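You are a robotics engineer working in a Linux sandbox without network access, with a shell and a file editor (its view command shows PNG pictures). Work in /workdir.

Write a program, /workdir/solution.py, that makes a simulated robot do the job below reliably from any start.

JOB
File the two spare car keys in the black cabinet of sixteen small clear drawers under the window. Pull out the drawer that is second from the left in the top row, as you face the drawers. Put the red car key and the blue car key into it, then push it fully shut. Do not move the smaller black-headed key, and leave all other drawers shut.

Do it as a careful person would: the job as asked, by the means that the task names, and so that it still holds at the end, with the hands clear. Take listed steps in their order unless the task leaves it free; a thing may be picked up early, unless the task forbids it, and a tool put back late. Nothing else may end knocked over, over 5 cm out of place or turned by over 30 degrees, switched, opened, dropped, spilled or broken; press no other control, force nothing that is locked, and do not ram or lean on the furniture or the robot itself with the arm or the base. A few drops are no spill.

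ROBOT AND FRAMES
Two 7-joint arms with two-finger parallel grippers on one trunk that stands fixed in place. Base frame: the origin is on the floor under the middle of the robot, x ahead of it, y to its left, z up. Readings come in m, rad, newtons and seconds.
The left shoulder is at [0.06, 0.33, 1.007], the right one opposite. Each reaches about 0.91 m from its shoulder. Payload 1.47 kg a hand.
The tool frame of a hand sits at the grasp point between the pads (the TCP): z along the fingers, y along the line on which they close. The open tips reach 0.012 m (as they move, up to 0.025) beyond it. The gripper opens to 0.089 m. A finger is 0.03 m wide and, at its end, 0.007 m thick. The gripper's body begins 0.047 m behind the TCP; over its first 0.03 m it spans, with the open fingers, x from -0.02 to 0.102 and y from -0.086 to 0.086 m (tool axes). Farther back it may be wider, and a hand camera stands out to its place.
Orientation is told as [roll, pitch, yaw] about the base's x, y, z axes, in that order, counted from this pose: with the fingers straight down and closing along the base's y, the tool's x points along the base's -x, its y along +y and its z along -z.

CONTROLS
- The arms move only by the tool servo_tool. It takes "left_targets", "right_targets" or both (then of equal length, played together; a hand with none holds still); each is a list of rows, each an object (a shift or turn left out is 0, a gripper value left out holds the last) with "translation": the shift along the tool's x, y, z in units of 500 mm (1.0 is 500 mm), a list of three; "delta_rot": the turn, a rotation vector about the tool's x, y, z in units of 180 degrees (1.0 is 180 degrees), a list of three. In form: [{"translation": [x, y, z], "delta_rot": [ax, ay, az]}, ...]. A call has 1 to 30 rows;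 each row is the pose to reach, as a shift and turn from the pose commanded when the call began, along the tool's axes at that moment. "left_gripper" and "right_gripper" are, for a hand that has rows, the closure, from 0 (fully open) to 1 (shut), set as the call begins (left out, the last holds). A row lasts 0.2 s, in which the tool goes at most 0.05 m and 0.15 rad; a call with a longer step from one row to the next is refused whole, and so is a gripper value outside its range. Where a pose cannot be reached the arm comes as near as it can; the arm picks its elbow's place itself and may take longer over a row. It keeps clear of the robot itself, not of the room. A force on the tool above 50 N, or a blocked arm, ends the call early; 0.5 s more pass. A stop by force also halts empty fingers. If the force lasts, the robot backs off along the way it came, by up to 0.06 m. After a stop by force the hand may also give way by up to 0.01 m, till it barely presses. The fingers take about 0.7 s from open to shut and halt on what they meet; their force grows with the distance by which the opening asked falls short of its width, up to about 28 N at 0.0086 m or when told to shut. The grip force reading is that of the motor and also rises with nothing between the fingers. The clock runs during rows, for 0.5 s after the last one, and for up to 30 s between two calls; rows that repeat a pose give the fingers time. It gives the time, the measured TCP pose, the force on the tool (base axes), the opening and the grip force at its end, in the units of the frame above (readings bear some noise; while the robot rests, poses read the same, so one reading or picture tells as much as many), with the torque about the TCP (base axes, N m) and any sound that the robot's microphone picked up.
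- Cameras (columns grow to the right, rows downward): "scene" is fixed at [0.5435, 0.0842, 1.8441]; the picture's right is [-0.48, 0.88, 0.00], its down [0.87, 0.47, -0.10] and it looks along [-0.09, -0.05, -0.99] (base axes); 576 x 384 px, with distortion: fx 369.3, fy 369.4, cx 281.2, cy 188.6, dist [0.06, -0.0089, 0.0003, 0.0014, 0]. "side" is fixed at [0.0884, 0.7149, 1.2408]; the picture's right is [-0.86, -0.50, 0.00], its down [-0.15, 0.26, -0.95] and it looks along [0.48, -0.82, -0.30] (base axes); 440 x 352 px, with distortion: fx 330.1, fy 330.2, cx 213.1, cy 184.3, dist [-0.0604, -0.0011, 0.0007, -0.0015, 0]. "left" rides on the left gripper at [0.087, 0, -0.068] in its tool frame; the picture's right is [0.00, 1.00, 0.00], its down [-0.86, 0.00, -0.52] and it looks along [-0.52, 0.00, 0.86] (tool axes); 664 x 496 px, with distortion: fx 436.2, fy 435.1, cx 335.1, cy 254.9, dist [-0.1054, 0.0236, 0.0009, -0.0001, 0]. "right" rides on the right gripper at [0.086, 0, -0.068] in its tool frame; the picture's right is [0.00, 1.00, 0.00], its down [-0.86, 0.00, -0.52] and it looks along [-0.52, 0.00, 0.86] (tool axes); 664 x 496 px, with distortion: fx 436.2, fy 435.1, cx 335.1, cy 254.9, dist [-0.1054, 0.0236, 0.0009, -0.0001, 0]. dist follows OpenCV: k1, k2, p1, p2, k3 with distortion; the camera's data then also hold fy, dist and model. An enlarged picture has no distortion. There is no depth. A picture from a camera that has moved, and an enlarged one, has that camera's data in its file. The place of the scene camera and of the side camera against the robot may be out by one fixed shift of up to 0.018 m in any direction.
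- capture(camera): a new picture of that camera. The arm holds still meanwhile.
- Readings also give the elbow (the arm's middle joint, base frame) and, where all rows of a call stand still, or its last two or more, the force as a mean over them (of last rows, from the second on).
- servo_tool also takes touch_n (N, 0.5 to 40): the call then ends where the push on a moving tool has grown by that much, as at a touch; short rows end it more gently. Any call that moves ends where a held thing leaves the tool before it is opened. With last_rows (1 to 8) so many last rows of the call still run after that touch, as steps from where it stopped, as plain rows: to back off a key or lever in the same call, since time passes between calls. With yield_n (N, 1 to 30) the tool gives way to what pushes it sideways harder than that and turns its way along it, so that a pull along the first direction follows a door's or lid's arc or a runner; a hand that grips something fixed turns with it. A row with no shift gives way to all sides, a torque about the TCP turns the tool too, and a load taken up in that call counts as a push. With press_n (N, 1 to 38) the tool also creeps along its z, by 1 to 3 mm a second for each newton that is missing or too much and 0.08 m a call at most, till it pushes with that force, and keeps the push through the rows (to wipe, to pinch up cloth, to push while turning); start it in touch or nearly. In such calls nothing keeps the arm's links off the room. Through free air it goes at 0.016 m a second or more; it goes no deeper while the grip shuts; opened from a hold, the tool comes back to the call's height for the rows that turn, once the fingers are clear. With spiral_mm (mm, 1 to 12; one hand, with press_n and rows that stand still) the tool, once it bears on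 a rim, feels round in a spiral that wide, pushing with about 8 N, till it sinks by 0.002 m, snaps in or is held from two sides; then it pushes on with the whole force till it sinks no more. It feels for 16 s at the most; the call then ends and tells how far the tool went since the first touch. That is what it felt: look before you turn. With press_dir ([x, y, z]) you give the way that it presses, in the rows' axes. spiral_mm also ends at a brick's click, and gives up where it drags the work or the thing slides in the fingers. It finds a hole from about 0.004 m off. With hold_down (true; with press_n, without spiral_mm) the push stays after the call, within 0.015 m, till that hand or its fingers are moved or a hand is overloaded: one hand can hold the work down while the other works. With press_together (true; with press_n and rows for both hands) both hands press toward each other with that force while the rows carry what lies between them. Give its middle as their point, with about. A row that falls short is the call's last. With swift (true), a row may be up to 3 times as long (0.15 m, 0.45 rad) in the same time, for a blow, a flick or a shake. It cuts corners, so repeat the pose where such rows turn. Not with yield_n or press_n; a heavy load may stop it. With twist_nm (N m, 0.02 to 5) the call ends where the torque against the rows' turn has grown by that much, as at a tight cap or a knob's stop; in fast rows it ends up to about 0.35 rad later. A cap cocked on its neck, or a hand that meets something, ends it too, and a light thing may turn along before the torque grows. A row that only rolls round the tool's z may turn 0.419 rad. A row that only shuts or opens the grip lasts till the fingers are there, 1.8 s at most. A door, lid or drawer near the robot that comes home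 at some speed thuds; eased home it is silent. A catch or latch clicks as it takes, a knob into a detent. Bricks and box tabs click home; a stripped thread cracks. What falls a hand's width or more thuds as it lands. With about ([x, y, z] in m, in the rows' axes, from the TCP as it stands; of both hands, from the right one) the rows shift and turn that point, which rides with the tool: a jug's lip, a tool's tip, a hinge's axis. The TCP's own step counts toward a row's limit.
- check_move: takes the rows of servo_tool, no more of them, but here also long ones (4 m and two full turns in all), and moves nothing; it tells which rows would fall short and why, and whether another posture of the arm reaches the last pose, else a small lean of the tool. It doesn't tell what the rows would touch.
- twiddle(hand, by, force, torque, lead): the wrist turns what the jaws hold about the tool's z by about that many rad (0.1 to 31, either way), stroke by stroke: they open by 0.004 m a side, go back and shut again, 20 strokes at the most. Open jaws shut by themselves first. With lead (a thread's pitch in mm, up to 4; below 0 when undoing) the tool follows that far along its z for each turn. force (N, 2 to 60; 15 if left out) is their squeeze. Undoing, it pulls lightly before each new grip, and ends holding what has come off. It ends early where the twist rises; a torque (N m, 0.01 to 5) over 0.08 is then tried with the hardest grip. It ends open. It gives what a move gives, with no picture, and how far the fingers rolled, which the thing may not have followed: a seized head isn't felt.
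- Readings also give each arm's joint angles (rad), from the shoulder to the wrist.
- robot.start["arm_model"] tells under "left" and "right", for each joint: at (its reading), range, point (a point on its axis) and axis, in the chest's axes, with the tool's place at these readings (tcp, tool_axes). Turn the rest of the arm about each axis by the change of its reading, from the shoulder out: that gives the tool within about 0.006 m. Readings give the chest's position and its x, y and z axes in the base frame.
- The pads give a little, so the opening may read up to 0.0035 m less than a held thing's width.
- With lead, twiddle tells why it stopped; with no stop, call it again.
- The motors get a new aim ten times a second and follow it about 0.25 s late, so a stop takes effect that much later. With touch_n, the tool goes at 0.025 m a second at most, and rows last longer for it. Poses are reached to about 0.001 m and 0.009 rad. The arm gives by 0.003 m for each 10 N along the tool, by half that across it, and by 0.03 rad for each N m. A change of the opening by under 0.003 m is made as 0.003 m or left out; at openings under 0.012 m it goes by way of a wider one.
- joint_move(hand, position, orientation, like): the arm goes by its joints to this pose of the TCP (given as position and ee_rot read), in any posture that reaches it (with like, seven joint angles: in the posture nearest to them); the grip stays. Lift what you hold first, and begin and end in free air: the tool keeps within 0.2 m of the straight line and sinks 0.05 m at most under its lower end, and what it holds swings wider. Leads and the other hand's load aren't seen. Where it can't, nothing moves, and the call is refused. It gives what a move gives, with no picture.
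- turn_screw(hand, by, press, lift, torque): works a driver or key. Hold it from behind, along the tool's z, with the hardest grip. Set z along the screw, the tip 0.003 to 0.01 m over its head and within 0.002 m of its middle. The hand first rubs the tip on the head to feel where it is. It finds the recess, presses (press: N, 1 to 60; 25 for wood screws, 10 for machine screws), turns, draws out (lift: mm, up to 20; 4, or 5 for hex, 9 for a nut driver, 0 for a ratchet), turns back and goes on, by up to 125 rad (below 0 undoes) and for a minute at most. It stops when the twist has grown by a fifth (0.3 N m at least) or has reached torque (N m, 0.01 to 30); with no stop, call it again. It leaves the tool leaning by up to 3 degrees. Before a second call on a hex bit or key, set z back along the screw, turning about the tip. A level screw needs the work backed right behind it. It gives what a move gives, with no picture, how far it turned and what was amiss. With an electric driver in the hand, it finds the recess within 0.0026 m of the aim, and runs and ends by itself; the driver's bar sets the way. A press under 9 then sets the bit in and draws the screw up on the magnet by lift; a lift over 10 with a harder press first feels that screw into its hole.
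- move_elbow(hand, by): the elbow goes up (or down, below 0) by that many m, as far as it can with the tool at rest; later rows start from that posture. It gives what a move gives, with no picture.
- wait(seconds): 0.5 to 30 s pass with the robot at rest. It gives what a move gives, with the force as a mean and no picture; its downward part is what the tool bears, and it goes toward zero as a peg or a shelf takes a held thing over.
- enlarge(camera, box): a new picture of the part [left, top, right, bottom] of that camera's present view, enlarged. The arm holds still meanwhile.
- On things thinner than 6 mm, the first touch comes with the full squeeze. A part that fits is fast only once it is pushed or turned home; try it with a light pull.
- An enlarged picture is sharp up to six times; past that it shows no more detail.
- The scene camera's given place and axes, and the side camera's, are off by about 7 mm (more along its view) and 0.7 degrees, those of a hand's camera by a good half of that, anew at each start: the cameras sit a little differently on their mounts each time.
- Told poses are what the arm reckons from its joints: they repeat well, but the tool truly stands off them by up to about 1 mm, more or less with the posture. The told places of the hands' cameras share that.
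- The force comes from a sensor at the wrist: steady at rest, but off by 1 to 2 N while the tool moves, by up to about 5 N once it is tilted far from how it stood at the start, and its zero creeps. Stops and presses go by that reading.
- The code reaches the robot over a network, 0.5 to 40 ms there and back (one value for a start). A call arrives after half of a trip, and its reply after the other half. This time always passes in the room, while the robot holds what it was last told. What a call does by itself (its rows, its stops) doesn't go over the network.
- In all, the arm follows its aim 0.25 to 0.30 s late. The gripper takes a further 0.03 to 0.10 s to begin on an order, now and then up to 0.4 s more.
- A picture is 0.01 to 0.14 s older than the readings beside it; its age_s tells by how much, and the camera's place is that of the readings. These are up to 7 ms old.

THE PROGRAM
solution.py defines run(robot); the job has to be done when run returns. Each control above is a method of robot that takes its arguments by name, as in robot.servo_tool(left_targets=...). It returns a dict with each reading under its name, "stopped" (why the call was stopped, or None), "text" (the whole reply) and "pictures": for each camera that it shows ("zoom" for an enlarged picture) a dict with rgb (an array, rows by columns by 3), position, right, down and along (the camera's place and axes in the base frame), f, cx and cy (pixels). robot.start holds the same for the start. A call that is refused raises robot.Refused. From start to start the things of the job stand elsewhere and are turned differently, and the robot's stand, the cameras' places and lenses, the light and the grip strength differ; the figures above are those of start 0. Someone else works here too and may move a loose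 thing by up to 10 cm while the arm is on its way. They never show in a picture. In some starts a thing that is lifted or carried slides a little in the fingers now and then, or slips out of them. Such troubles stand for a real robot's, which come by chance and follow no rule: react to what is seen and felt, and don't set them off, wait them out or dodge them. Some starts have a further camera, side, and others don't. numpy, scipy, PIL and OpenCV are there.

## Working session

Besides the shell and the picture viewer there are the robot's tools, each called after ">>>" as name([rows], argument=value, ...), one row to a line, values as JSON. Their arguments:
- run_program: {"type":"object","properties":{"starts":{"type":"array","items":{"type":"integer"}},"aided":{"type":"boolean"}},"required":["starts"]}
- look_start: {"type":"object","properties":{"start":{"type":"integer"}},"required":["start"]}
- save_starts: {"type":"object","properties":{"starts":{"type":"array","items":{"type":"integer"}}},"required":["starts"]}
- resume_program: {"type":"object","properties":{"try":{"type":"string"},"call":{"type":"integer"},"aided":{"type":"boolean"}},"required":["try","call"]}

Start 0 reads:
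t: 0.0
left_position: [0.2659, 0.1785, 1.2976]
left_ee_rot: [0.0, 0.0, 0.002]
left_ft_force: [0.0, 0.0, 0.0]
left_torque: [0.0, 0.0, 0.0]
left_grip_width: 0.0888
left_finger_force: 0.1
left_joint angles: [0.944, -0.422, -0.168, 1.421, -0.082, 2.136, -2.393]
left_elbow: [0.0241, 0.394, 1.295]
right_position: [0.2986, -0.1163, 1.2811]
right_ee_rot: [0.0, 0.0, 0.002]
right_ft_force: [0.0, 0.0, 0.0]
right_torque: [0.0, 0.0, 0.0]
right_grip_width: 0.0888
right_finger_force: 0.1
right_joint angles: [0.688, -0.264, 0.03, 1.363, 0.009, 2.042, -2.421]
right_elbow: [0.039, -0.345, 1.3039]
chest position: [0.0, -0.0001, 1.0069]
chest axes: [[1.0, 0.0004, 0.0], [-0.0004, 1.0, 0.0], [0.0, 0.0, 1.0]]
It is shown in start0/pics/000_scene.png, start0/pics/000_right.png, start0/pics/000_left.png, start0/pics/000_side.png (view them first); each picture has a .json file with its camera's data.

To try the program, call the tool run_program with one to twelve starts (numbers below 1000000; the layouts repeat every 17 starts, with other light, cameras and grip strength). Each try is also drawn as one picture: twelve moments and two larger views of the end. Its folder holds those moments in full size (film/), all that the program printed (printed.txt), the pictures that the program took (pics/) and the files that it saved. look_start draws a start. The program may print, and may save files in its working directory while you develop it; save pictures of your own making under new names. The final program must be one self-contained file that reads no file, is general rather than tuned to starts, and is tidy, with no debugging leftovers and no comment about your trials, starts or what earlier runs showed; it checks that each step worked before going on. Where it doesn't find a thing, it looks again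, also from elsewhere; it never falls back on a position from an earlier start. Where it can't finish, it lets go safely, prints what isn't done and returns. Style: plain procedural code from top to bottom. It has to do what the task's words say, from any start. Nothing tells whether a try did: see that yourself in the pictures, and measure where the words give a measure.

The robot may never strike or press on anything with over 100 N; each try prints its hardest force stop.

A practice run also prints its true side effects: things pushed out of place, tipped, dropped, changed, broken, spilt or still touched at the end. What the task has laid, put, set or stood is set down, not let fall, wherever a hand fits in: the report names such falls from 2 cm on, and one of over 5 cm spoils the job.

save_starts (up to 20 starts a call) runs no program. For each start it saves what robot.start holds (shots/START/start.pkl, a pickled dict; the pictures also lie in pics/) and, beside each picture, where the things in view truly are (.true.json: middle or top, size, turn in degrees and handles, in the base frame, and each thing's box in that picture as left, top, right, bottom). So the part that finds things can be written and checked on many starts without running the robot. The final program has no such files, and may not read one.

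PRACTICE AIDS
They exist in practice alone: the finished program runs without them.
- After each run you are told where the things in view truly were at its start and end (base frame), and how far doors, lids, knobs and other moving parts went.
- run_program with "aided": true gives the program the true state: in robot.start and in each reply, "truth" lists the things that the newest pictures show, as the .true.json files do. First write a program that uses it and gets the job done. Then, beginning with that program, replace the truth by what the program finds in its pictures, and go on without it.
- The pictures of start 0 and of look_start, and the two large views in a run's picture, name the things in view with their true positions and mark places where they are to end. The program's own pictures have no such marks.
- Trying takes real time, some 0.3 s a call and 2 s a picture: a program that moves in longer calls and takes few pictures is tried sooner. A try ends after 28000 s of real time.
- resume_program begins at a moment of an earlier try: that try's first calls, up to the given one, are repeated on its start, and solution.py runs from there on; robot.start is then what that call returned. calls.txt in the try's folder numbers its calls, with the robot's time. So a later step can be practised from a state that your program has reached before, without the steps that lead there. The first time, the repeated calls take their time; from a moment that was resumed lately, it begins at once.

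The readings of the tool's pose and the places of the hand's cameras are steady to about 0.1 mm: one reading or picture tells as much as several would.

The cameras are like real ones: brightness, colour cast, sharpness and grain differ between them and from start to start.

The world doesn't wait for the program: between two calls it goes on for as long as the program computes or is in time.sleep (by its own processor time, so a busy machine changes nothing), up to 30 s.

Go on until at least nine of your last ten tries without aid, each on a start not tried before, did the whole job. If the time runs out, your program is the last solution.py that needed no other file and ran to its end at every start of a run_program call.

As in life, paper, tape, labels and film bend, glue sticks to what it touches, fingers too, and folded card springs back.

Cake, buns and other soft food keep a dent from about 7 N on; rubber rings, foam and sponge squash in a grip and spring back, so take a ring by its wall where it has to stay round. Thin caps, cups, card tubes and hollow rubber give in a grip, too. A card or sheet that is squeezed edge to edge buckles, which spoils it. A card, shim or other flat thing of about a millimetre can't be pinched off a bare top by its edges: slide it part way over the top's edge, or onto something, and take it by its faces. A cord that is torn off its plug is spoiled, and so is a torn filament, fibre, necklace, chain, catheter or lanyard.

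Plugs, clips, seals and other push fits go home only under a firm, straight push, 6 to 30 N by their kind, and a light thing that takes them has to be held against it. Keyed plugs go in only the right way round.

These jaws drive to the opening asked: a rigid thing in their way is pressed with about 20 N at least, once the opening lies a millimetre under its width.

```bash
cd /workdir; ls -laR . | head -50; cat start0/pics/*.json; nproc; free -g; python3 -c "import cv2, numpy, scipy; print(cv2.__version__, numpy.__version__, scipy.__version__)"
```

```text
.:
total 16
drwxr-xr-x  4 agent agent 4096 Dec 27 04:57 .
drwxr-xr-x 22 root  root  4096 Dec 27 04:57 ..
drwxr-xr-x  2 agent agent 4096 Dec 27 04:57 pics
drwxr-xr-x  3 agent agent 4096 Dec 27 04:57 start0

./pics:
total 8
drwxr-xr-x 2 agent agent 4096 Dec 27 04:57 .
drwxr-xr-x 4 agent agent 4096 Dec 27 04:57 ..

./start0:
total 12
drwxr-xr-x 3 agent agent 4096 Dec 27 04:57 .
drwxr-xr-x 4 agent agent 4096 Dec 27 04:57 ..
drwxr-xr-x 2 agent agent 4096 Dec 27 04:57 pics

./start0/pics:
total 1472
drwxr-xr-x 2 agent agent   4096 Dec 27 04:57 .
drwxr-xr-x 3 agent agent   4096 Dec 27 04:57 ..
-rw-r--r-- 1 agent agent    272 Jan  1  1970 000_left.json
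-rw-r--r-- 1 agent agent 381456 Jan  1  1970 000_left.png
-rw-r--r-- 1 agent agent    271 Jan  1  1970 000_right.json
-rw-r--r-- 1 agent agent 495777 Jan  1  1970 000_right.png
-rw-r--r-- 1 agent agent    269 Jan  1  1970 000_scene.json
-rw-r--r-- 1 agent agent 380273 Jan  1  1970 000_scene.png
-rw-r--r-- 1 agent agent    277 Jan  1  1970 000_side.json
-rw-r--r-- 1 agent agent 213163 Jan  1  1970 000_side.png
{"position": [0.1793, 0.1784, 1.3647], "right": [0.0005, 1.0, 0.0003], "down": [0.855, -0.0006, 0.5186], "along": [0.5186, 0.0001, -0.855], "f": 436.2, "cx": 335.1, "cy": 254.9, "fy": 435.1, "dist": [-0.1054, 0.0236, 0.0009, -0.0001, 0], "model": "radial", "age_s": 0.076}{"position": [0.2116, -0.1169, 1.3485], "right": [0.0003, 1.0, 0.0], "down": [0.8558, -0.0003, 0.5174], "along": [0.5174, -0.0001, -0.8558], "f": 436.2, "cx": 335.1, "cy": 254.9, "fy": 435.1, "dist": [-0.1054, 0.0236, 0.0009, -0.0001, 0], "model": "radial", "age_s": 0.1}{"position": [0.5435, 0.0842, 1.8441], "right": [-0.4767, 0.8791, 0.0], "down": [0.8742, 0.474, -0.105], "along": [-0.0923, -0.05, -0.9945], "f": 369.3, "cx": 281.2, "cy": 188.6, "fy": 369.4, "dist": [0.06, -0.0089, 0.0003, 0.0014, 0], "model": "radial", "age_s": 0.08}{"position": [0.0884, 0.7149, 1.2408], "right": [-0.8642, -0.5032, 0.0], "down": [-0.1514, 0.26, -0.9537], "along": [0.4799, -0.8241, -0.3009], "f": 330.1, "cx": 213.1, "cy": 184.3, "fy": 330.2, "dist": [-0.0604, -0.0011, 0.0007, -0.0015, 0], "model": "radial", "age_s": 0.082}2
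               total        used        free      shared  buff/cache   available
Mem:               3           0           3           0           0           3
Swap:              0           0           0
4.12.0 2.3.5 1.16.1
```

View /workdir/start0/pics/000_scene.png

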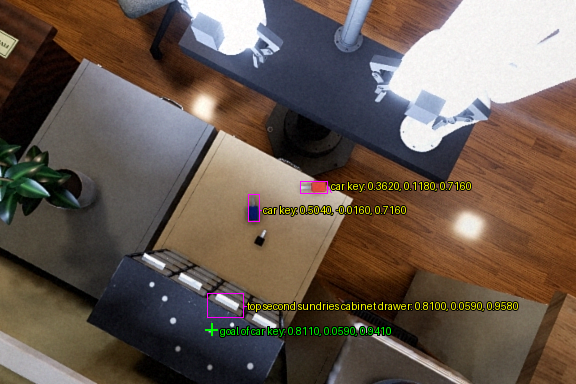

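View /workdir/start0/pics/000_right.png

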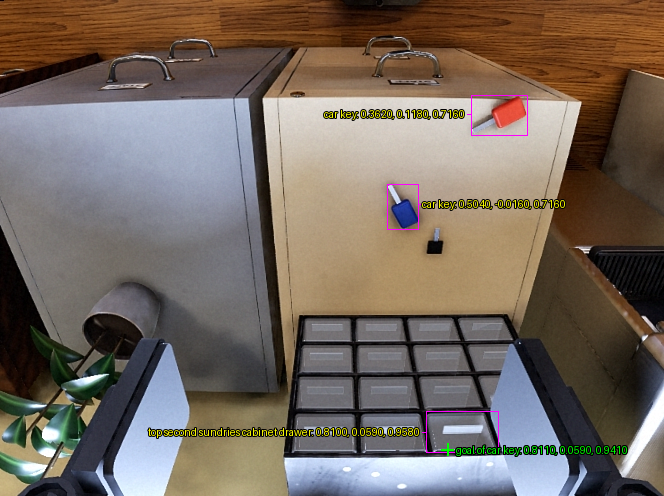

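View /workdir/start0/pics/000_left.png

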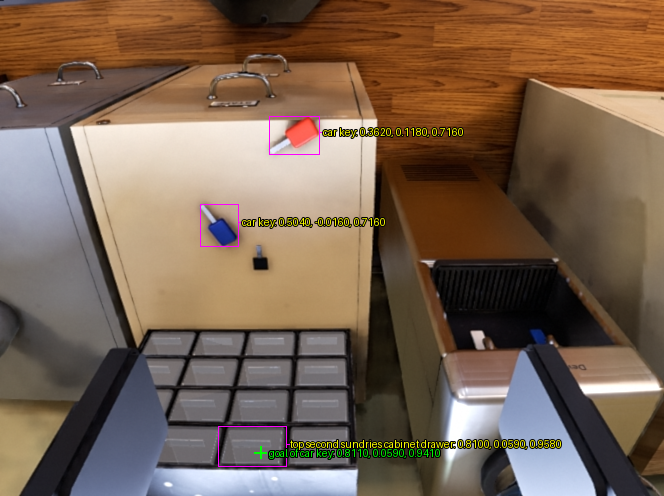

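View /workdir/start0/pics/000_side.png

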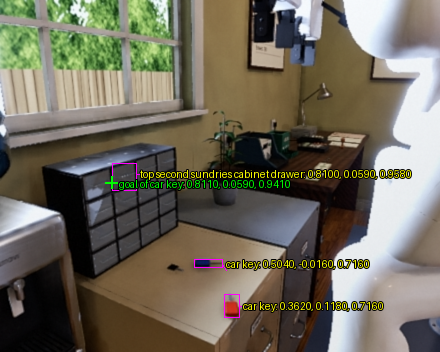

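>>> save_starts(starts=[0,1,2,3,4,5,6,7,8,9,10,11,12,13,14,15,16])

```text
shots/0: start.pkl, pics/000_scene.true.json, pics/000_right.true.json, pics/000_left.true.json, pics/000_side.true.json
shots/1: start.pkl, pics/000_scene.true.json, pics/000_right.true.json, pics/000_left.true.json, pics/000_side.true.json
shots/2: start.pkl, pics/000_scene.true.json, pics/000_right.true.json, pics/000_left.true.json, pics/000_side.true.json
shots/3: start.pkl, pics/000_scene.true.json, pics/000_right.true.json, pics/000_left.true.json, pics/000_side.true.json
shots/4: start.pkl, pics/000_scene.true.json, pics/000_right.true.json, pics/000_left.true.json, pics/000_side.true.json
shots/5: start.pkl, pics/000_scene.true.json, pics/000_right.true.json, pics/000_left.true.json, pics/000_side.true.json
shots/6: start.pkl, pics/000_scene.true.json, pics/000_right.true.json, pics/000_left.true.json, pics/000_side.true.json
shots/7: start.pkl, pics/000_scene.true.json, pics/000_right.true.json, pics/000_left.true.json, pics/000_side.true.json
shots/8: start.pkl, pics/000_scene.true.json, pics/000_right.true.json, pics/000_left.true.json, pics/000_side.true.json
shots/9: start.pkl, pics/000_scene.true.json, pics/000_right.true.json, pics/000_left.true.json, pics/000_side.true.json
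shots/10: start.pkl, pics/000_scene.true.json, pics/000_right.true.json, pics/000_left.true.json, pics/000_side.true.json
shots/11: start.pkl, pics/000_scene.true.json, pics/000_right.true.json, pics/000_left.true.json, pics/000_side.true.json
shots/12: start.pkl, pics/000_scene.true.json, pics/000_right.true.json, pics/000_left.true.json, pics/000_side.true.json
shots/13: start.pkl, pics/000_scene.true.json, pics/000_right.true.json, pics/000_left.true.json, pics/000_side.true.json
shots/14: start.pkl, pics/000_scene.true.json, pics/000_right.true.json, pics/000_left.true.json, pics/000_side.true.json
shots/15: start.pkl, pics/000_scene.true.json, pics/000_right.true.json, pics/000_left.true.json, pics/000_side.true.json
shots/16: start.pkl, pics/000_scene.true.json, pics/000_right.true.json, pics/000_left.true.json, pics/000_side.true.json
```

```bash
cd /workdir; ls -R shots/0; cat shots/0/pics/000_right.true.json; echo; python3 -c "
import pickle
d=pickle.load(open('shots/0/start.pkl','rb'))
for k,v in d.items():
    if k=='pictures':
        for c,p in v.items(): print(c,{a:(b if a!='rgb' else b.shape) for a,b in p.items()})
    else: print(k,':',v)
"
```

```text
shots/0:
pics
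start.pkl

shots/0/pics:
000_left.json
000_left.png
000_left.true.json
000_right.json
000_right.png
000_right.true.json
000_scene.json
000_scene.png
000_scene.true.json
000_side.json
000_side.png
000_side.true.json
{"time_s": 0.0, "things": [{"name": "top second sundries cabinet drawer", "centre": [0.81, 0.059, 0.958], "handles": [[0.727, 0.059, 0.973]], "moves": "slides", "axis": [-1.0, 0.0, 0.0], "now": 0.0, "shut_open": [0.0, 0.125], "box": [426, 411, 498, 452]}, {"name": "car key", "centre": [0.362, 0.118, 0.716], "size": [0.08, 0.032, 0.013], "yaw": -60.0, "tilt": 0, "foot_top_z": [0.71, 0.723], "box": [471, 95, 527, 135]}, {"name": "top second sundries cabinet drawer inside", "top": [0.811, 0.059, 0.941], "size": [0.083, 0.145], "yaw": -90.0}, {"name": "car key", "centre": [0.504, -0.016, 0.716], "size": [0.08, 0.032, 0.013], "yaw": -151.0, "tilt": 0, "foot_top_z": [0.71, 0.723], "box": [387, 184, 418, 229]}]}
stopped : None
text : t: 0.0
left_position: [0.2659, 0.1785, 1.2976]
left_ee_rot: [0.0, 0.0, 0.002]
left_ft_force: [0.0, 0.0, 0.0]
left_torque: [0.0, 0.0, 0.0]
left_grip_width: 0.0888
left_finger_force: 0.1
left_joint angles: [0.944, -0.422, -0.168, 1.421, -0.082, 2.136, -2.393]
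left_elbow: [0.0241, 0.394, 1.295]
right_position: [0.2986, -0.1163, 1.2811]
right_ee_rot: [0.0, 0.0, 0.002]
right_ft_force: [0.0, 0.0, 0.0]
right_torque: [0.0, 0.0, 0.0]
right_grip_width: 0.0888
right_finger_force: 0.1
right_joint angles: [0.688, -0.264, 0.03, 1.363, 0.009, 2.042, -2.421]
right_elbow: [0.039, -0.345, 1.3039]
chest position: [0.0, -0.0001, 1.0069]
chest axes: [[1.0, 0.0004, 0.0], [-0.0004, 1.0, 0.0], [0.0, 0.0, 1.0]]
t : 0.0
left_position : [0.2659, 0.1785, 1.2976]
left_ee_rot : [0.0, 0.0, 0.002]
left_ft_force : [0.0, 0.0, 0.0]
left_torque : [0.0, 0.0, 0.0]
left_grip_width : 0.0888
left_finger_force : 0.1
left_joint angles : [0.944, -0.422, -0.168, 1.421, -0.082, 2.136, -2.393]
left_elbow : [0.0241, 0.394, 1.295]
right_position : [0.2986, -0.1163, 1.2811]
right_ee_rot : [0.0, 0.0, 0.002]
right_ft_force : [0.0, 0.0, 0.0]
right_torque : [0.0, 0.0, 0.0]
right_grip_width : 0.0888
right_finger_force : 0.1
right_joint angles : [0.688, -0.264, 0.03, 1.363, 0.009, 2.042, -2.421]
right_elbow : [0.039, -0.345, 1.3039]
chest position : [0.0, -0.0001, 1.0069]
chest axes : [[1.0, 0.0004, 0.0], [-0.0004, 1.0, 0.0], [0.0, 0.0, 1.0]]
scene {'position': array([0.5435, 0.0842, 1.8441]), 'right': array([-0.4767,  0.8791,  0.    ]), 'down': array([ 0.8742,  0.474 , -0.105 ]), 'along': array([-0.0923, -0.05  , -0.9945]), 'f': 369.3, 'cx': 281.2, 'cy': 188.6, 'fy': 369.4, 'dist': array([ 0.06  , -0.0089,  0.0003,  0.0014,  0.    ]), 'model': 'radial', 'age_s': 0.08, 'rgb': (384, 576, 3)}
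right {'position': array([ 0.2116, -0.1169,  1.3485]), 'right': array([3.e-04, 1.e+00, 0.e+00]), 'down': array([ 8.558e-01, -3.000e-04,  5.174e-01]), 'along': array([ 5.174e-01, -1.000e-04, -8.558e-01]), 'f': 436.2, 'cx': 335.1, 'cy': 254.9, 'fy': 435.1, 'dist': array([-1.054e-01,  2.360e-02,  9.000e-04, -1.000e-04,  0.000e+00]), 'model': 'radial', 'age_s': 0.1, 'rgb': (496, 664, 3)}
left {'position': array([0.1793, 0.1784, 1.3647]), 'right': array([5.e-04, 1.e+00, 3.e-04]), 'down': array([ 8.550e-01, -6.000e-04,  5.186e-01]), 'along': array([ 5.186e-01,  1.000e-04, -8.550e-01]), 'f': 436.2, 'cx': 335.1, 'cy': 254.9, 'fy': 435.1, 'dist': array([-1.054e-01,  2.360e-02,  9.000e-04, -1.000e-04,  0.000e+00]), 'model': 'radial', 'age_s': 0.076, 'rgb': (496, 664, 3)}
side {'position': array([0.0884, 0.7149, 1.2408]), 'right': array([-0.8642, -0.5032,  0.    ]), 'down': array([-0.1514,  0.26  , -0.9537]), 'along': array([ 0.4799, -0.8241, -0.3009]), 'f': 330.1, 'cx': 213.1, 'cy': 184.3, 'fy': 330.2, 'dist': array([-0.0604, -0.0011,  0.0007, -0.0015,  0.    ]), 'model': 'radial', 'age_s': 0.082, 'rgb': (352, 440, 3)}
arm_model : {'left': {'at': [0.94457, -0.42254, -0.1672, 1.42, -0.08133, 2.13663, -2.3925], 'range': [[-3.05433, 3.05433], [-2.02458, 2.05949], [-3.05433, 3.05433], [-0.05236, 3.15905], [-3.05433, 3.05433], [-1.65806, 3.10669], [-3.05433, 3.05433]], 'point': [[0.06, 0.33, 0.0], [0.06, 0.33, 0.0], [-0.0104, 0.4274, 0.2672], [0.0243, 0.3942, 0.2885], [0.2099, 0.2304, 0.5375], [0.2099, 0.2304, 0.5375], [0.2657, 0.1787, 0.4406]], 'axis': [[0.0, 0.0, -1.0], [0.8103, 0.5861, 0.0], [0.2403, -0.3323, -0.912], [0.7101, 0.7008, -0.0682], [-0.6182, 0.5741, -0.5368], [0.6803, 0.7329, 0.0003], [-0.0008, 0.0003, 1.0]], 'slides': [False, False, False, False, False, False, False],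 'tcp': [0.2658, 0.1786, 0.2908], 'tool_axes': [[-1.0, -0.0008, -0.0008], [-0.0008, 1.0, -0.0003], [0.0008, -0.0003, -1.0]]}, 'right': {'at': [0.68818, -0.26302, 0.03002, 1.36275, 0.00873, 2.04273, -2.4213], 'range': [[-3.05433, 3.05433], [-2.02458, 2.05949], [-3.05433, 3.05433], [-0.05236, 3.15905], [-3.05433, 3.05433], [-1.65806, 3.10669], [-3.05433, 3.05433]], 'point': [[0.06, -0.33, 0.0], [0.06, -0.33, 0.0], [0.0012, -0.3784, 0.2829], [0.0393, -0.345, 0.2966], [0.2417, -0.1662, 0.521], [0.2417, -0.1662, 0.521], [0.2987, -0.1161, 0.424]], 'axis': [[0.0, 0.0, 1.0], [-0.6352, 0.7724, 0.0], [-0.2008, -0.1651, 0.9656], [-0.6572, 0.7536, -0.0078], [0.6693, 0.5884, 0.4538], [-0.6603, 0.751, 0.0], [-0.0007, -0.0006, -1.0]], 'slides': [False, False, False, False, False, False, False], 'tcp': [0.2986, -0.1161, 0.2742], 'tool_axes': [[-1.0, -0.0008, 0.0007], [-0.0008, 1.0, -0.0006], [-0.0007, -0.0006, -1.0]]}}
```

```bash
cd /workdir; cat > tools_summary.py <<'E'
import pickle, json, glob
import numpy as np, cv2
for s in range(17):
    d=pickle.load(open(f'shots/{s}/start.pkl','rb'))
    th={}
    for f in sorted(glob.glob(f'shots/{s}/pics/*.true.json')):
        for t in json.load(open(f))['things']:
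            th[(t['name'],tuple(t.get('centre',t.get('top'))))]=t
    print('---',s,list(d['pictures']),'L',d['left_position'],d['left_ee_rot'],'R',d['right_position'],d['right_ee_rot'],'chest',d['chest position'])
    for k,t in th.items():
        print('   ',{a:b for a,b in t.items() if a not in('box','moves','tilt','now')})
for cam in ['scene','left','right']:
    ims=[]
    for s in range(17):
        d=pickle.load(open(f'shots/{s}/start.pkl','rb'))
        im=cv2.resize(d['pictures'][cam]['rgb'][:,:,::-1],(498,372),interpolation=cv2.INTER_AREA).copy()
        cv2.putText(im,str(s),(5,25),0,0.8,(0,255,0),2)
        ims.append(im)
    ims.append(np.zeros_like(ims[0]))
    for h in range(2):
        cv2.imwrite(f'pics/all_{cam}_{h}.png',np.vstack([np.hstack(ims[h*9+r*3:h*9+r*3+3]) for r in range(3)]))
E
python3 tools_summary.py
```

```text
--- 0 ['scene', 'right', 'left', 'side'] L [0.2659, 0.1785, 1.2976] [0.0, 0.0, 0.002] R [0.2986, -0.1163, 1.2811] [0.0, 0.0, 0.002] chest [0.0, -0.0001, 1.0069]
    {'name': 'top second sundries cabinet drawer', 'centre': [0.81, 0.059, 0.958], 'handles': [[0.727, 0.059, 0.973]], 'axis': [-1.0, 0.0, 0.0], 'shut_open': [0.0, 0.125]}
    {'name': 'car key', 'centre': [0.362, 0.118, 0.716], 'size': [0.08, 0.032, 0.013], 'yaw': -60.0, 'foot_top_z': [0.71, 0.723]}
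    {'name': 'top second sundries cabinet drawer inside', 'top': [0.811, 0.059, 0.941], 'size': [0.083, 0.145], 'yaw': -90.0}
    {'name': 'car key', 'centre': [0.504, -0.016, 0.716], 'size': [0.08, 0.032, 0.013], 'yaw': -151.0, 'foot_top_z': [0.71, 0.723]}
--- 1 ['scene', 'right', 'left', 'side'] L [0.3364, 0.2003, 1.2467] [0.001, 0.0, 0.0] R [0.3112, -0.0767, 1.2548] [0.002, 0.0, -0.002] chest [-0.0001, 0.0, 1.0069]
    {'name': 'top second sundries cabinet drawer', 'centre': [0.86, 0.109, 0.958], 'handles': [[0.777, 0.109, 0.973]], 'axis': [-1.0, 0.0, 0.0], 'shut_open': [0.0, 0.125]}
    {'name': 'car key', 'centre': [0.561, 0.063, 0.716], 'size': [0.08, 0.032, 0.013], 'yaw': -33.0, 'foot_top_z': [0.71, 0.723]}
    {'name': 'top second sundries cabinet drawer inside', 'top': [0.861, 0.109, 0.941], 'size': [0.083, 0.145], 'yaw': -90.0}
    {'name': 'car key', 'centre': [0.719, -0.007, 0.716], 'size': [0.08, 0.032, 0.013], 'yaw': 108.0, 'foot_top_z': [0.71, 0.723]}
--- 2 ['scene', 'right', 'left', 'side'] L [0.3003, 0.1131, 1.3004] [0.002, 0.0, 0.001] R [0.2782, -0.1588, 1.3143] [0.0, 0.0, 0.0] chest [-0.0001, -0.0001, 1.0069]
    {'name': 'top second sundries cabinet drawer', 'centre': [0.86, 0.009, 0.958], 'handles': [[0.777, 0.009, 0.973]], 'axis': [-1.0, 0.0, 0.0], 'shut_open': [0.0, 0.125]}
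    {'name': 'car key', 'centre': [0.727, -0.143, 0.716], 'size': [0.08, 0.032, 0.013], 'yaw': -9.0, 'foot_top_z': [0.71, 0.723]}
    {'name': 'top second sundries cabinet drawer inside', 'top': [0.861, 0.009, 0.941], 'size': [0.083, 0.145], 'yaw': -90.0}
    {'name': 'car key', 'centre': [0.511, -0.196, 0.716], 'size': [0.08, 0.032, 0.013], 'yaw': -46.0, 'foot_top_z': [0.71, 0.723]}
--- 3 ['scene', 'right', 'left', 'side'] L [0.2861, 0.145, 1.2752] [0.0, 0.0, 0.002] R [0.2996, -0.1124, 1.3021] [0.0, 0.0, 0.002] chest [0.0001, 0.0001, 1.007]
    {'name': 'top second sundries cabinet drawer', 'centre': [0.86, 0.059, 0.958], 'handles': [[0.777, 0.059, 0.973]], 'axis': [-1.0, 0.0, 0.0], 'shut_open': [0.0, 0.125]}
    {'name': 'car key', 'centre': [0.634, 0.121, 0.716], 'size': [0.08, 0.032, 0.013], 'yaw': 114.0, 'foot_top_z': [0.71, 0.723]}
    {'name': 'top second sundries cabinet drawer inside', 'top': [0.861, 0.059, 0.941], 'size': [0.083, 0.145], 'yaw': -90.0}
    {'name': 'car key', 'centre': [0.62, -0.207, 0.716], 'size': [0.08, 0.032, 0.013], 'yaw': 8.0, 'foot_top_z': [0.71, 0.723]}
--- 4 ['scene', 'right', 'left', 'side'] L [0.3424, 0.191, 1.2177] [-0.002, -0.002, 0.002] R [0.3734, -0.1178, 1.1889] [0.0, 0.0, 0.0] chest [-0.0001, -0.0001, 1.0071]
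    {'name': 'top second sundries cabinet drawer', 'centre': [0.86, 0.109, 0.958], 'handles': [[0.777, 0.109, 0.973]], 'axis': [-1.0, 0.0, 0.0], 'shut_open': [0.0, 0.125]}
    {'name': 'car key', 'centre': [0.561, -0.022, 0.716], 'size': [0.08, 0.032, 0.013], 'yaw': -67.0, 'foot_top_z': [0.71, 0.723]}
    {'name': 'top second sundries cabinet drawer inside', 'top': [0.861, 0.109, 0.941], 'size': [0.083, 0.145], 'yaw': -90.0}
    {'name': 'car key', 'centre': [0.543, 0.085, 0.716], 'size': [0.08, 0.032, 0.013], 'yaw': -174.0, 'foot_top_z': [0.71, 0.723]}
--- 5 ['scene', 'right', 'left', 'side'] L [0.31, 0.0825, 1.2804] [0.0, 0.0, 0.0] R [0.3446, -0.1865, 1.2262] [0.0, 0.0, 0.0] chest [0.0001, 0.0, 1.0068]
    {'name': 'top second sundries cabinet drawer', 'centre': [0.76, -0.041, 0.958], 'handles': [[0.677, -0.041, 0.973]], 'axis': [-1.0, 0.0, 0.0], 'shut_open': [0.0, 0.125]}
    {'name': 'car key', 'centre': [0.539, 0.083, 0.716], 'size': [0.08, 0.032, 0.013], 'yaw': -146.0, 'foot_top_z': [0.71, 0.723]}
    {'name': 'top second sundries cabinet drawer inside', 'top': [0.761, -0.041, 0.941], 'size': [0.083, 0.145], 'yaw': -90.0}
    {'name': 'car key', 'centre': [0.528, -0.155, 0.716], 'size': [0.08, 0.032, 0.013], 'yaw': 5.0, 'foot_top_z': [0.71, 0.723]}
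--- 6 ['scene', 'right', 'left', 'side'] L [0.2932, 0.1286, 1.3007] [0.0, 0.002, 0.002] R [0.3502, -0.1754, 1.2121] [0.0, 0.0, 0.0] chest [-0.0002, 0.0, 1.007]
    {'name': 'top second sundries cabinet drawer', 'centre': [0.76, 0.059, 0.958], 'handles': [[0.677, 0.059, 0.973]], 'axis': [-1.0, 0.0, 0.0], 'shut_open': [0.0, 0.125]}
    {'name': 'car key', 'centre': [0.589, 0.011, 0.716], 'size': [0.08, 0.032, 0.013], 'yaw': -83.0, 'foot_top_z': [0.71, 0.723]}
    {'name': 'top second sundries cabinet drawer inside', 'top': [0.761, 0.059, 0.941], 'size': [0.083, 0.145], 'yaw': -90.0}
    {'name': 'car key', 'centre': [0.512, -0.152, 0.716], 'size': [0.08, 0.032, 0.013], 'yaw': 121.0, 'foot_top_z': [0.71, 0.723]}
--- 7 ['scene', 'right', 'left', 'side'] L [0.3501, 0.1754, 1.2716] [0.0, 0.0, 0.002] R [0.3733, -0.119, 1.2236] [0.0, 0.0, 0.0] chest [-0.0001, 0.0002, 1.007]
    {'name': 'top second sundries cabinet drawer', 'centre': [0.81, 0.059, 0.958], 'handles': [[0.727, 0.059, 0.973]], 'axis': [-1.0, 0.0, 0.0], 'shut_open': [0.0, 0.125]}
    {'name': 'car key', 'centre': [0.659, 0.203, 0.716], 'size': [0.08, 0.032, 0.013], 'yaw': -137.0, 'foot_top_z': [0.71, 0.723]}
    {'name': 'top second sundries cabinet drawer inside', 'top': [0.811, 0.059, 0.941], 'size': [0.083, 0.145], 'yaw': -90.0}
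    {'name': 'car key', 'centre': [0.49, -0.115, 0.716], 'size': [0.08, 0.032, 0.013], 'yaw': 139.0, 'foot_top_z': [0.71, 0.723]}
--- 8 ['scene', 'right', 'left', 'side'] L [0.2847, 0.1476, 1.3064] [0.0, 0.0, 0.002] R [0.374, -0.1151, 1.1888] [-0.002, 0.0, 0.0] chest [-0.0001, -0.0, 1.0071]
    {'name': 'top second sundries cabinet drawer', 'centre': [0.86, 0.109, 0.958], 'handles': [[0.777, 0.109, 0.973]], 'axis': [-1.0, 0.0, 0.0], 'shut_open': [0.0, 0.125]}
    {'name': 'car key', 'centre': [0.456, 0.265, 0.716], 'size': [0.08, 0.032, 0.013], 'yaw': 95.0, 'foot_top_z': [0.71, 0.723]}
    {'name': 'top second sundries cabinet drawer inside', 'top': [0.861, 0.109, 0.941], 'size': [0.083, 0.145], 'yaw': -90.0}
    {'name': 'car key', 'centre': [0.681, -0.1, 0.716], 'size': [0.08, 0.032, 0.013], 'yaw': 10.0, 'foot_top_z': [0.71, 0.723]}
--- 9 ['scene', 'right', 'left', 'side'] L [0.3442, 0.1857, 1.227] [0.003, -0.002, 0.0] R [0.3475, -0.1806, 1.2419] [0.0, 0.0, 0.0] chest [0.0, 0.0002, 1.0068]
    {'name': 'top second sundries cabinet drawer', 'centre': [0.81, 0.009, 0.958], 'handles': [[0.727, 0.009, 0.973]], 'axis': [-1.0, 0.0, 0.0], 'shut_open': [0.0, 0.125]}
    {'name': 'car key', 'centre': [0.582, 0.112, 0.716], 'size': [0.08, 0.032, 0.013], 'yaw': -171.0, 'foot_top_z': [0.71, 0.723]}
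    {'name': 'top second sundries cabinet drawer inside', 'top': [0.811, 0.009, 0.941], 'size': [0.083, 0.145], 'yaw': -90.0}
    {'name': 'car key', 'centre': [0.547, -0.101, 0.716], 'size': [0.08, 0.032, 0.013], 'yaw': 172.0, 'foot_top_z': [0.71, 0.723]}
--- 10 ['scene', 'right', 'left', 'side'] L [0.3756, 0.111, 1.1891] [0.0, 0.0, 0.002] R [0.3612, -0.1492, 1.2144] [0.001, 0.0, 0.003] chest [-0.0, -0.0001, 1.007]
    {'name': 'top second sundries cabinet drawer', 'centre': [0.86, 0.009, 0.958], 'handles': [[0.777, 0.009, 0.973]], 'axis': [-1.0, 0.0, 0.0], 'shut_open': [0.0, 0.125]}
    {'name': 'car key', 'centre': [0.609, -0.088, 0.716], 'size': [0.08, 0.032, 0.013], 'yaw': 54.0, 'foot_top_z': [0.71, 0.723]}
    {'name': 'top second sundries cabinet drawer inside', 'top': [0.861, 0.009, 0.941], 'size': [0.083, 0.145], 'yaw': -90.0}
    {'name': 'car key', 'centre': [0.727, -0.026, 0.716], 'size': [0.08, 0.032, 0.013], 'yaw': -10.0, 'foot_top_z': [0.71, 0.723]}
--- 11 ['scene', 'right', 'left', 'side'] L [0.3562, 0.1617, 1.2207] [0.0, -0.002, -0.002] R [0.3795, -0.0942, 1.189] [0.0, -0.001, 0.002] chest [-0.0, 0.0001, 1.0071]
    {'name': 'top second sundries cabinet drawer', 'centre': [0.91, 0.059, 0.958], 'handles': [[0.827, 0.059, 0.973]], 'axis': [-1.0, 0.0, 0.0], 'shut_open': [0.0, 0.125]}
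    {'name': 'car key', 'centre': [0.478, 0.201, 0.716], 'size': [0.08, 0.032, 0.013], 'yaw': 169.0, 'foot_top_z': [0.71, 0.723]}
    {'name': 'top second sundries cabinet drawer inside', 'top': [0.911, 0.059, 0.941], 'size': [0.083, 0.145], 'yaw': -90.0}
    {'name': 'car key', 'centre': [0.636, 0.013, 0.716], 'size': [0.08, 0.032, 0.013], 'yaw': -165.0, 'foot_top_z': [0.71, 0.723]}
--- 12 ['scene', 'right', 'left', 'side'] L [0.3608, 0.1523, 1.215] [0.0, 0.0, 0.002] R [0.375, -0.1118, 1.2284] [0.0, 0.002, 0.002] chest [-0.0001, 0.0002, 1.0069]
    {'name': 'top second sundries cabinet drawer', 'centre': [0.81, 0.059, 0.958], 'handles': [[0.727, 0.059, 0.973]], 'axis': [-1.0, 0.0, 0.0], 'shut_open': [0.0, 0.125]}
    {'name': 'car key', 'centre': [0.538, -0.014, 0.716], 'size': [0.08, 0.032, 0.013], 'yaw': 174.0, 'foot_top_z': [0.71, 0.723]}
    {'name': 'top second sundries cabinet drawer inside', 'top': [0.811, 0.059, 0.941], 'size': [0.083, 0.145], 'yaw': -90.0}
    {'name': 'car key', 'centre': [0.697, -0.098, 0.717], 'size': [0.08, 0.032, 0.013], 'yaw': -23.0, 'foot_top_z': [0.71, 0.724]}
--- 13 ['scene', 'right', 'left', 'side'] L [0.3091, 0.0844, 1.2635] [0.0, 0.0, 0.002] R [0.342, -0.1899, 1.2411] [-0.002, 0.0, 0.002] chest [0.0, -0.0002, 1.0071]
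    {'name': 'top second sundries cabinet drawer', 'centre': [0.91, -0.091, 0.958], 'handles': [[0.827, -0.091, 0.973]], 'axis': [-1.0, 0.0, 0.0], 'shut_open': [0.0, 0.125]}
    {'name': 'car key', 'centre': [0.786, 0.057, 0.716], 'size': [0.08, 0.032, 0.013], 'yaw': 101.0, 'foot_top_z': [0.71, 0.723]}
    {'name': 'top second sundries cabinet drawer inside', 'top': [0.912, -0.091, 0.941], 'size': [0.083, 0.145], 'yaw': -90.0}
    {'name': 'car key', 'centre': [0.743, -0.083, 0.716], 'size': [0.08, 0.032, 0.013], 'yaw': 35.0, 'foot_top_z': [0.71, 0.723]}
--- 14 ['scene', 'right', 'left', 'side'] L [0.3058, 0.097, 1.2581] [0.0, 0.0, 0.002] R [0.3598, -0.1534, 1.247] [-0.002, 0.0, 0.002] chest [0.0, 0.0002, 1.0072]
    {'name': 'top second sundries cabinet drawer', 'centre': [0.86, 0.009, 0.958], 'handles': [[0.777, 0.009, 0.973]], 'axis': [-1.0, 0.0, 0.0], 'shut_open': [0.0, 0.125]}
    {'name': 'car key', 'centre': [0.532, 0.066, 0.716], 'size': [0.08, 0.032, 0.013], 'yaw': -44.0, 'foot_top_z': [0.71, 0.723]}
    {'name': 'top second sundries cabinet drawer inside', 'top': [0.861, 0.009, 0.941], 'size': [0.083, 0.145], 'yaw': -90.0}
    {'name': 'car key', 'centre': [0.439, -0.162, 0.716], 'size': [0.08, 0.032, 0.013], 'yaw': 164.0, 'foot_top_z': [0.71, 0.723]}
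--- 15 ['scene', 'right', 'left', 'side'] L [0.3534, 0.1684, 1.2421] [0.0, 0.0, 0.0] R [0.2847, -0.1468, 1.301] [0.0, 0.002, 0.002] chest [-0.0002, 0.0001, 1.007]
    {'name': 'top second sundries cabinet drawer', 'centre': [0.91, 0.059, 0.958], 'handles': [[0.827, 0.059, 0.973]], 'axis': [-1.0, 0.0, 0.0], 'shut_open': [0.0, 0.125]}
    {'name': 'car key', 'centre': [0.684, 0.106, 0.716], 'size': [0.08, 0.032, 0.013], 'yaw': 55.0, 'foot_top_z': [0.71, 0.723]}
    {'name': 'top second sundries cabinet drawer inside', 'top': [0.911, 0.059, 0.941], 'size': [0.083, 0.145], 'yaw': -90.0}
    {'name': 'car key', 'centre': [0.524, -0.188, 0.716], 'size': [0.08, 0.032, 0.013], 'yaw': 86.0, 'foot_top_z': [0.71, 0.723]}
--- 16 ['scene', 'right', 'left', 'side'] L [0.3649, 0.141, 1.2173] [0.004, 0.0, -0.002] R [0.3561, -0.1626, 1.2661] [0.0, 0.002, 0.0] chest [-0.0001, -0.0, 1.0069]
    {'name': 'top second sundries cabinet drawer', 'centre': [0.86, 0.059, 0.958], 'handles': [[0.777, 0.059, 0.973]], 'axis': [-1.0, 0.0, 0.0], 'shut_open': [0.0, 0.125]}
    {'name': 'car key', 'centre': [0.571, 0.22, 0.716], 'size': [0.08, 0.032, 0.013], 'yaw': 170.0, 'foot_top_z': [0.71, 0.723]}
    {'name': 'top second sundries cabinet drawer inside', 'top': [0.861, 0.059, 0.941], 'size': [0.083, 0.145], 'yaw': -90.0}
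    {'name': 'car key', 'centre': [0.618, -0.191, 0.716], 'size': [0.08, 0.032, 0.013], 'yaw': 48.0, 'foot_top_z': [0.71, 0.723]}
```

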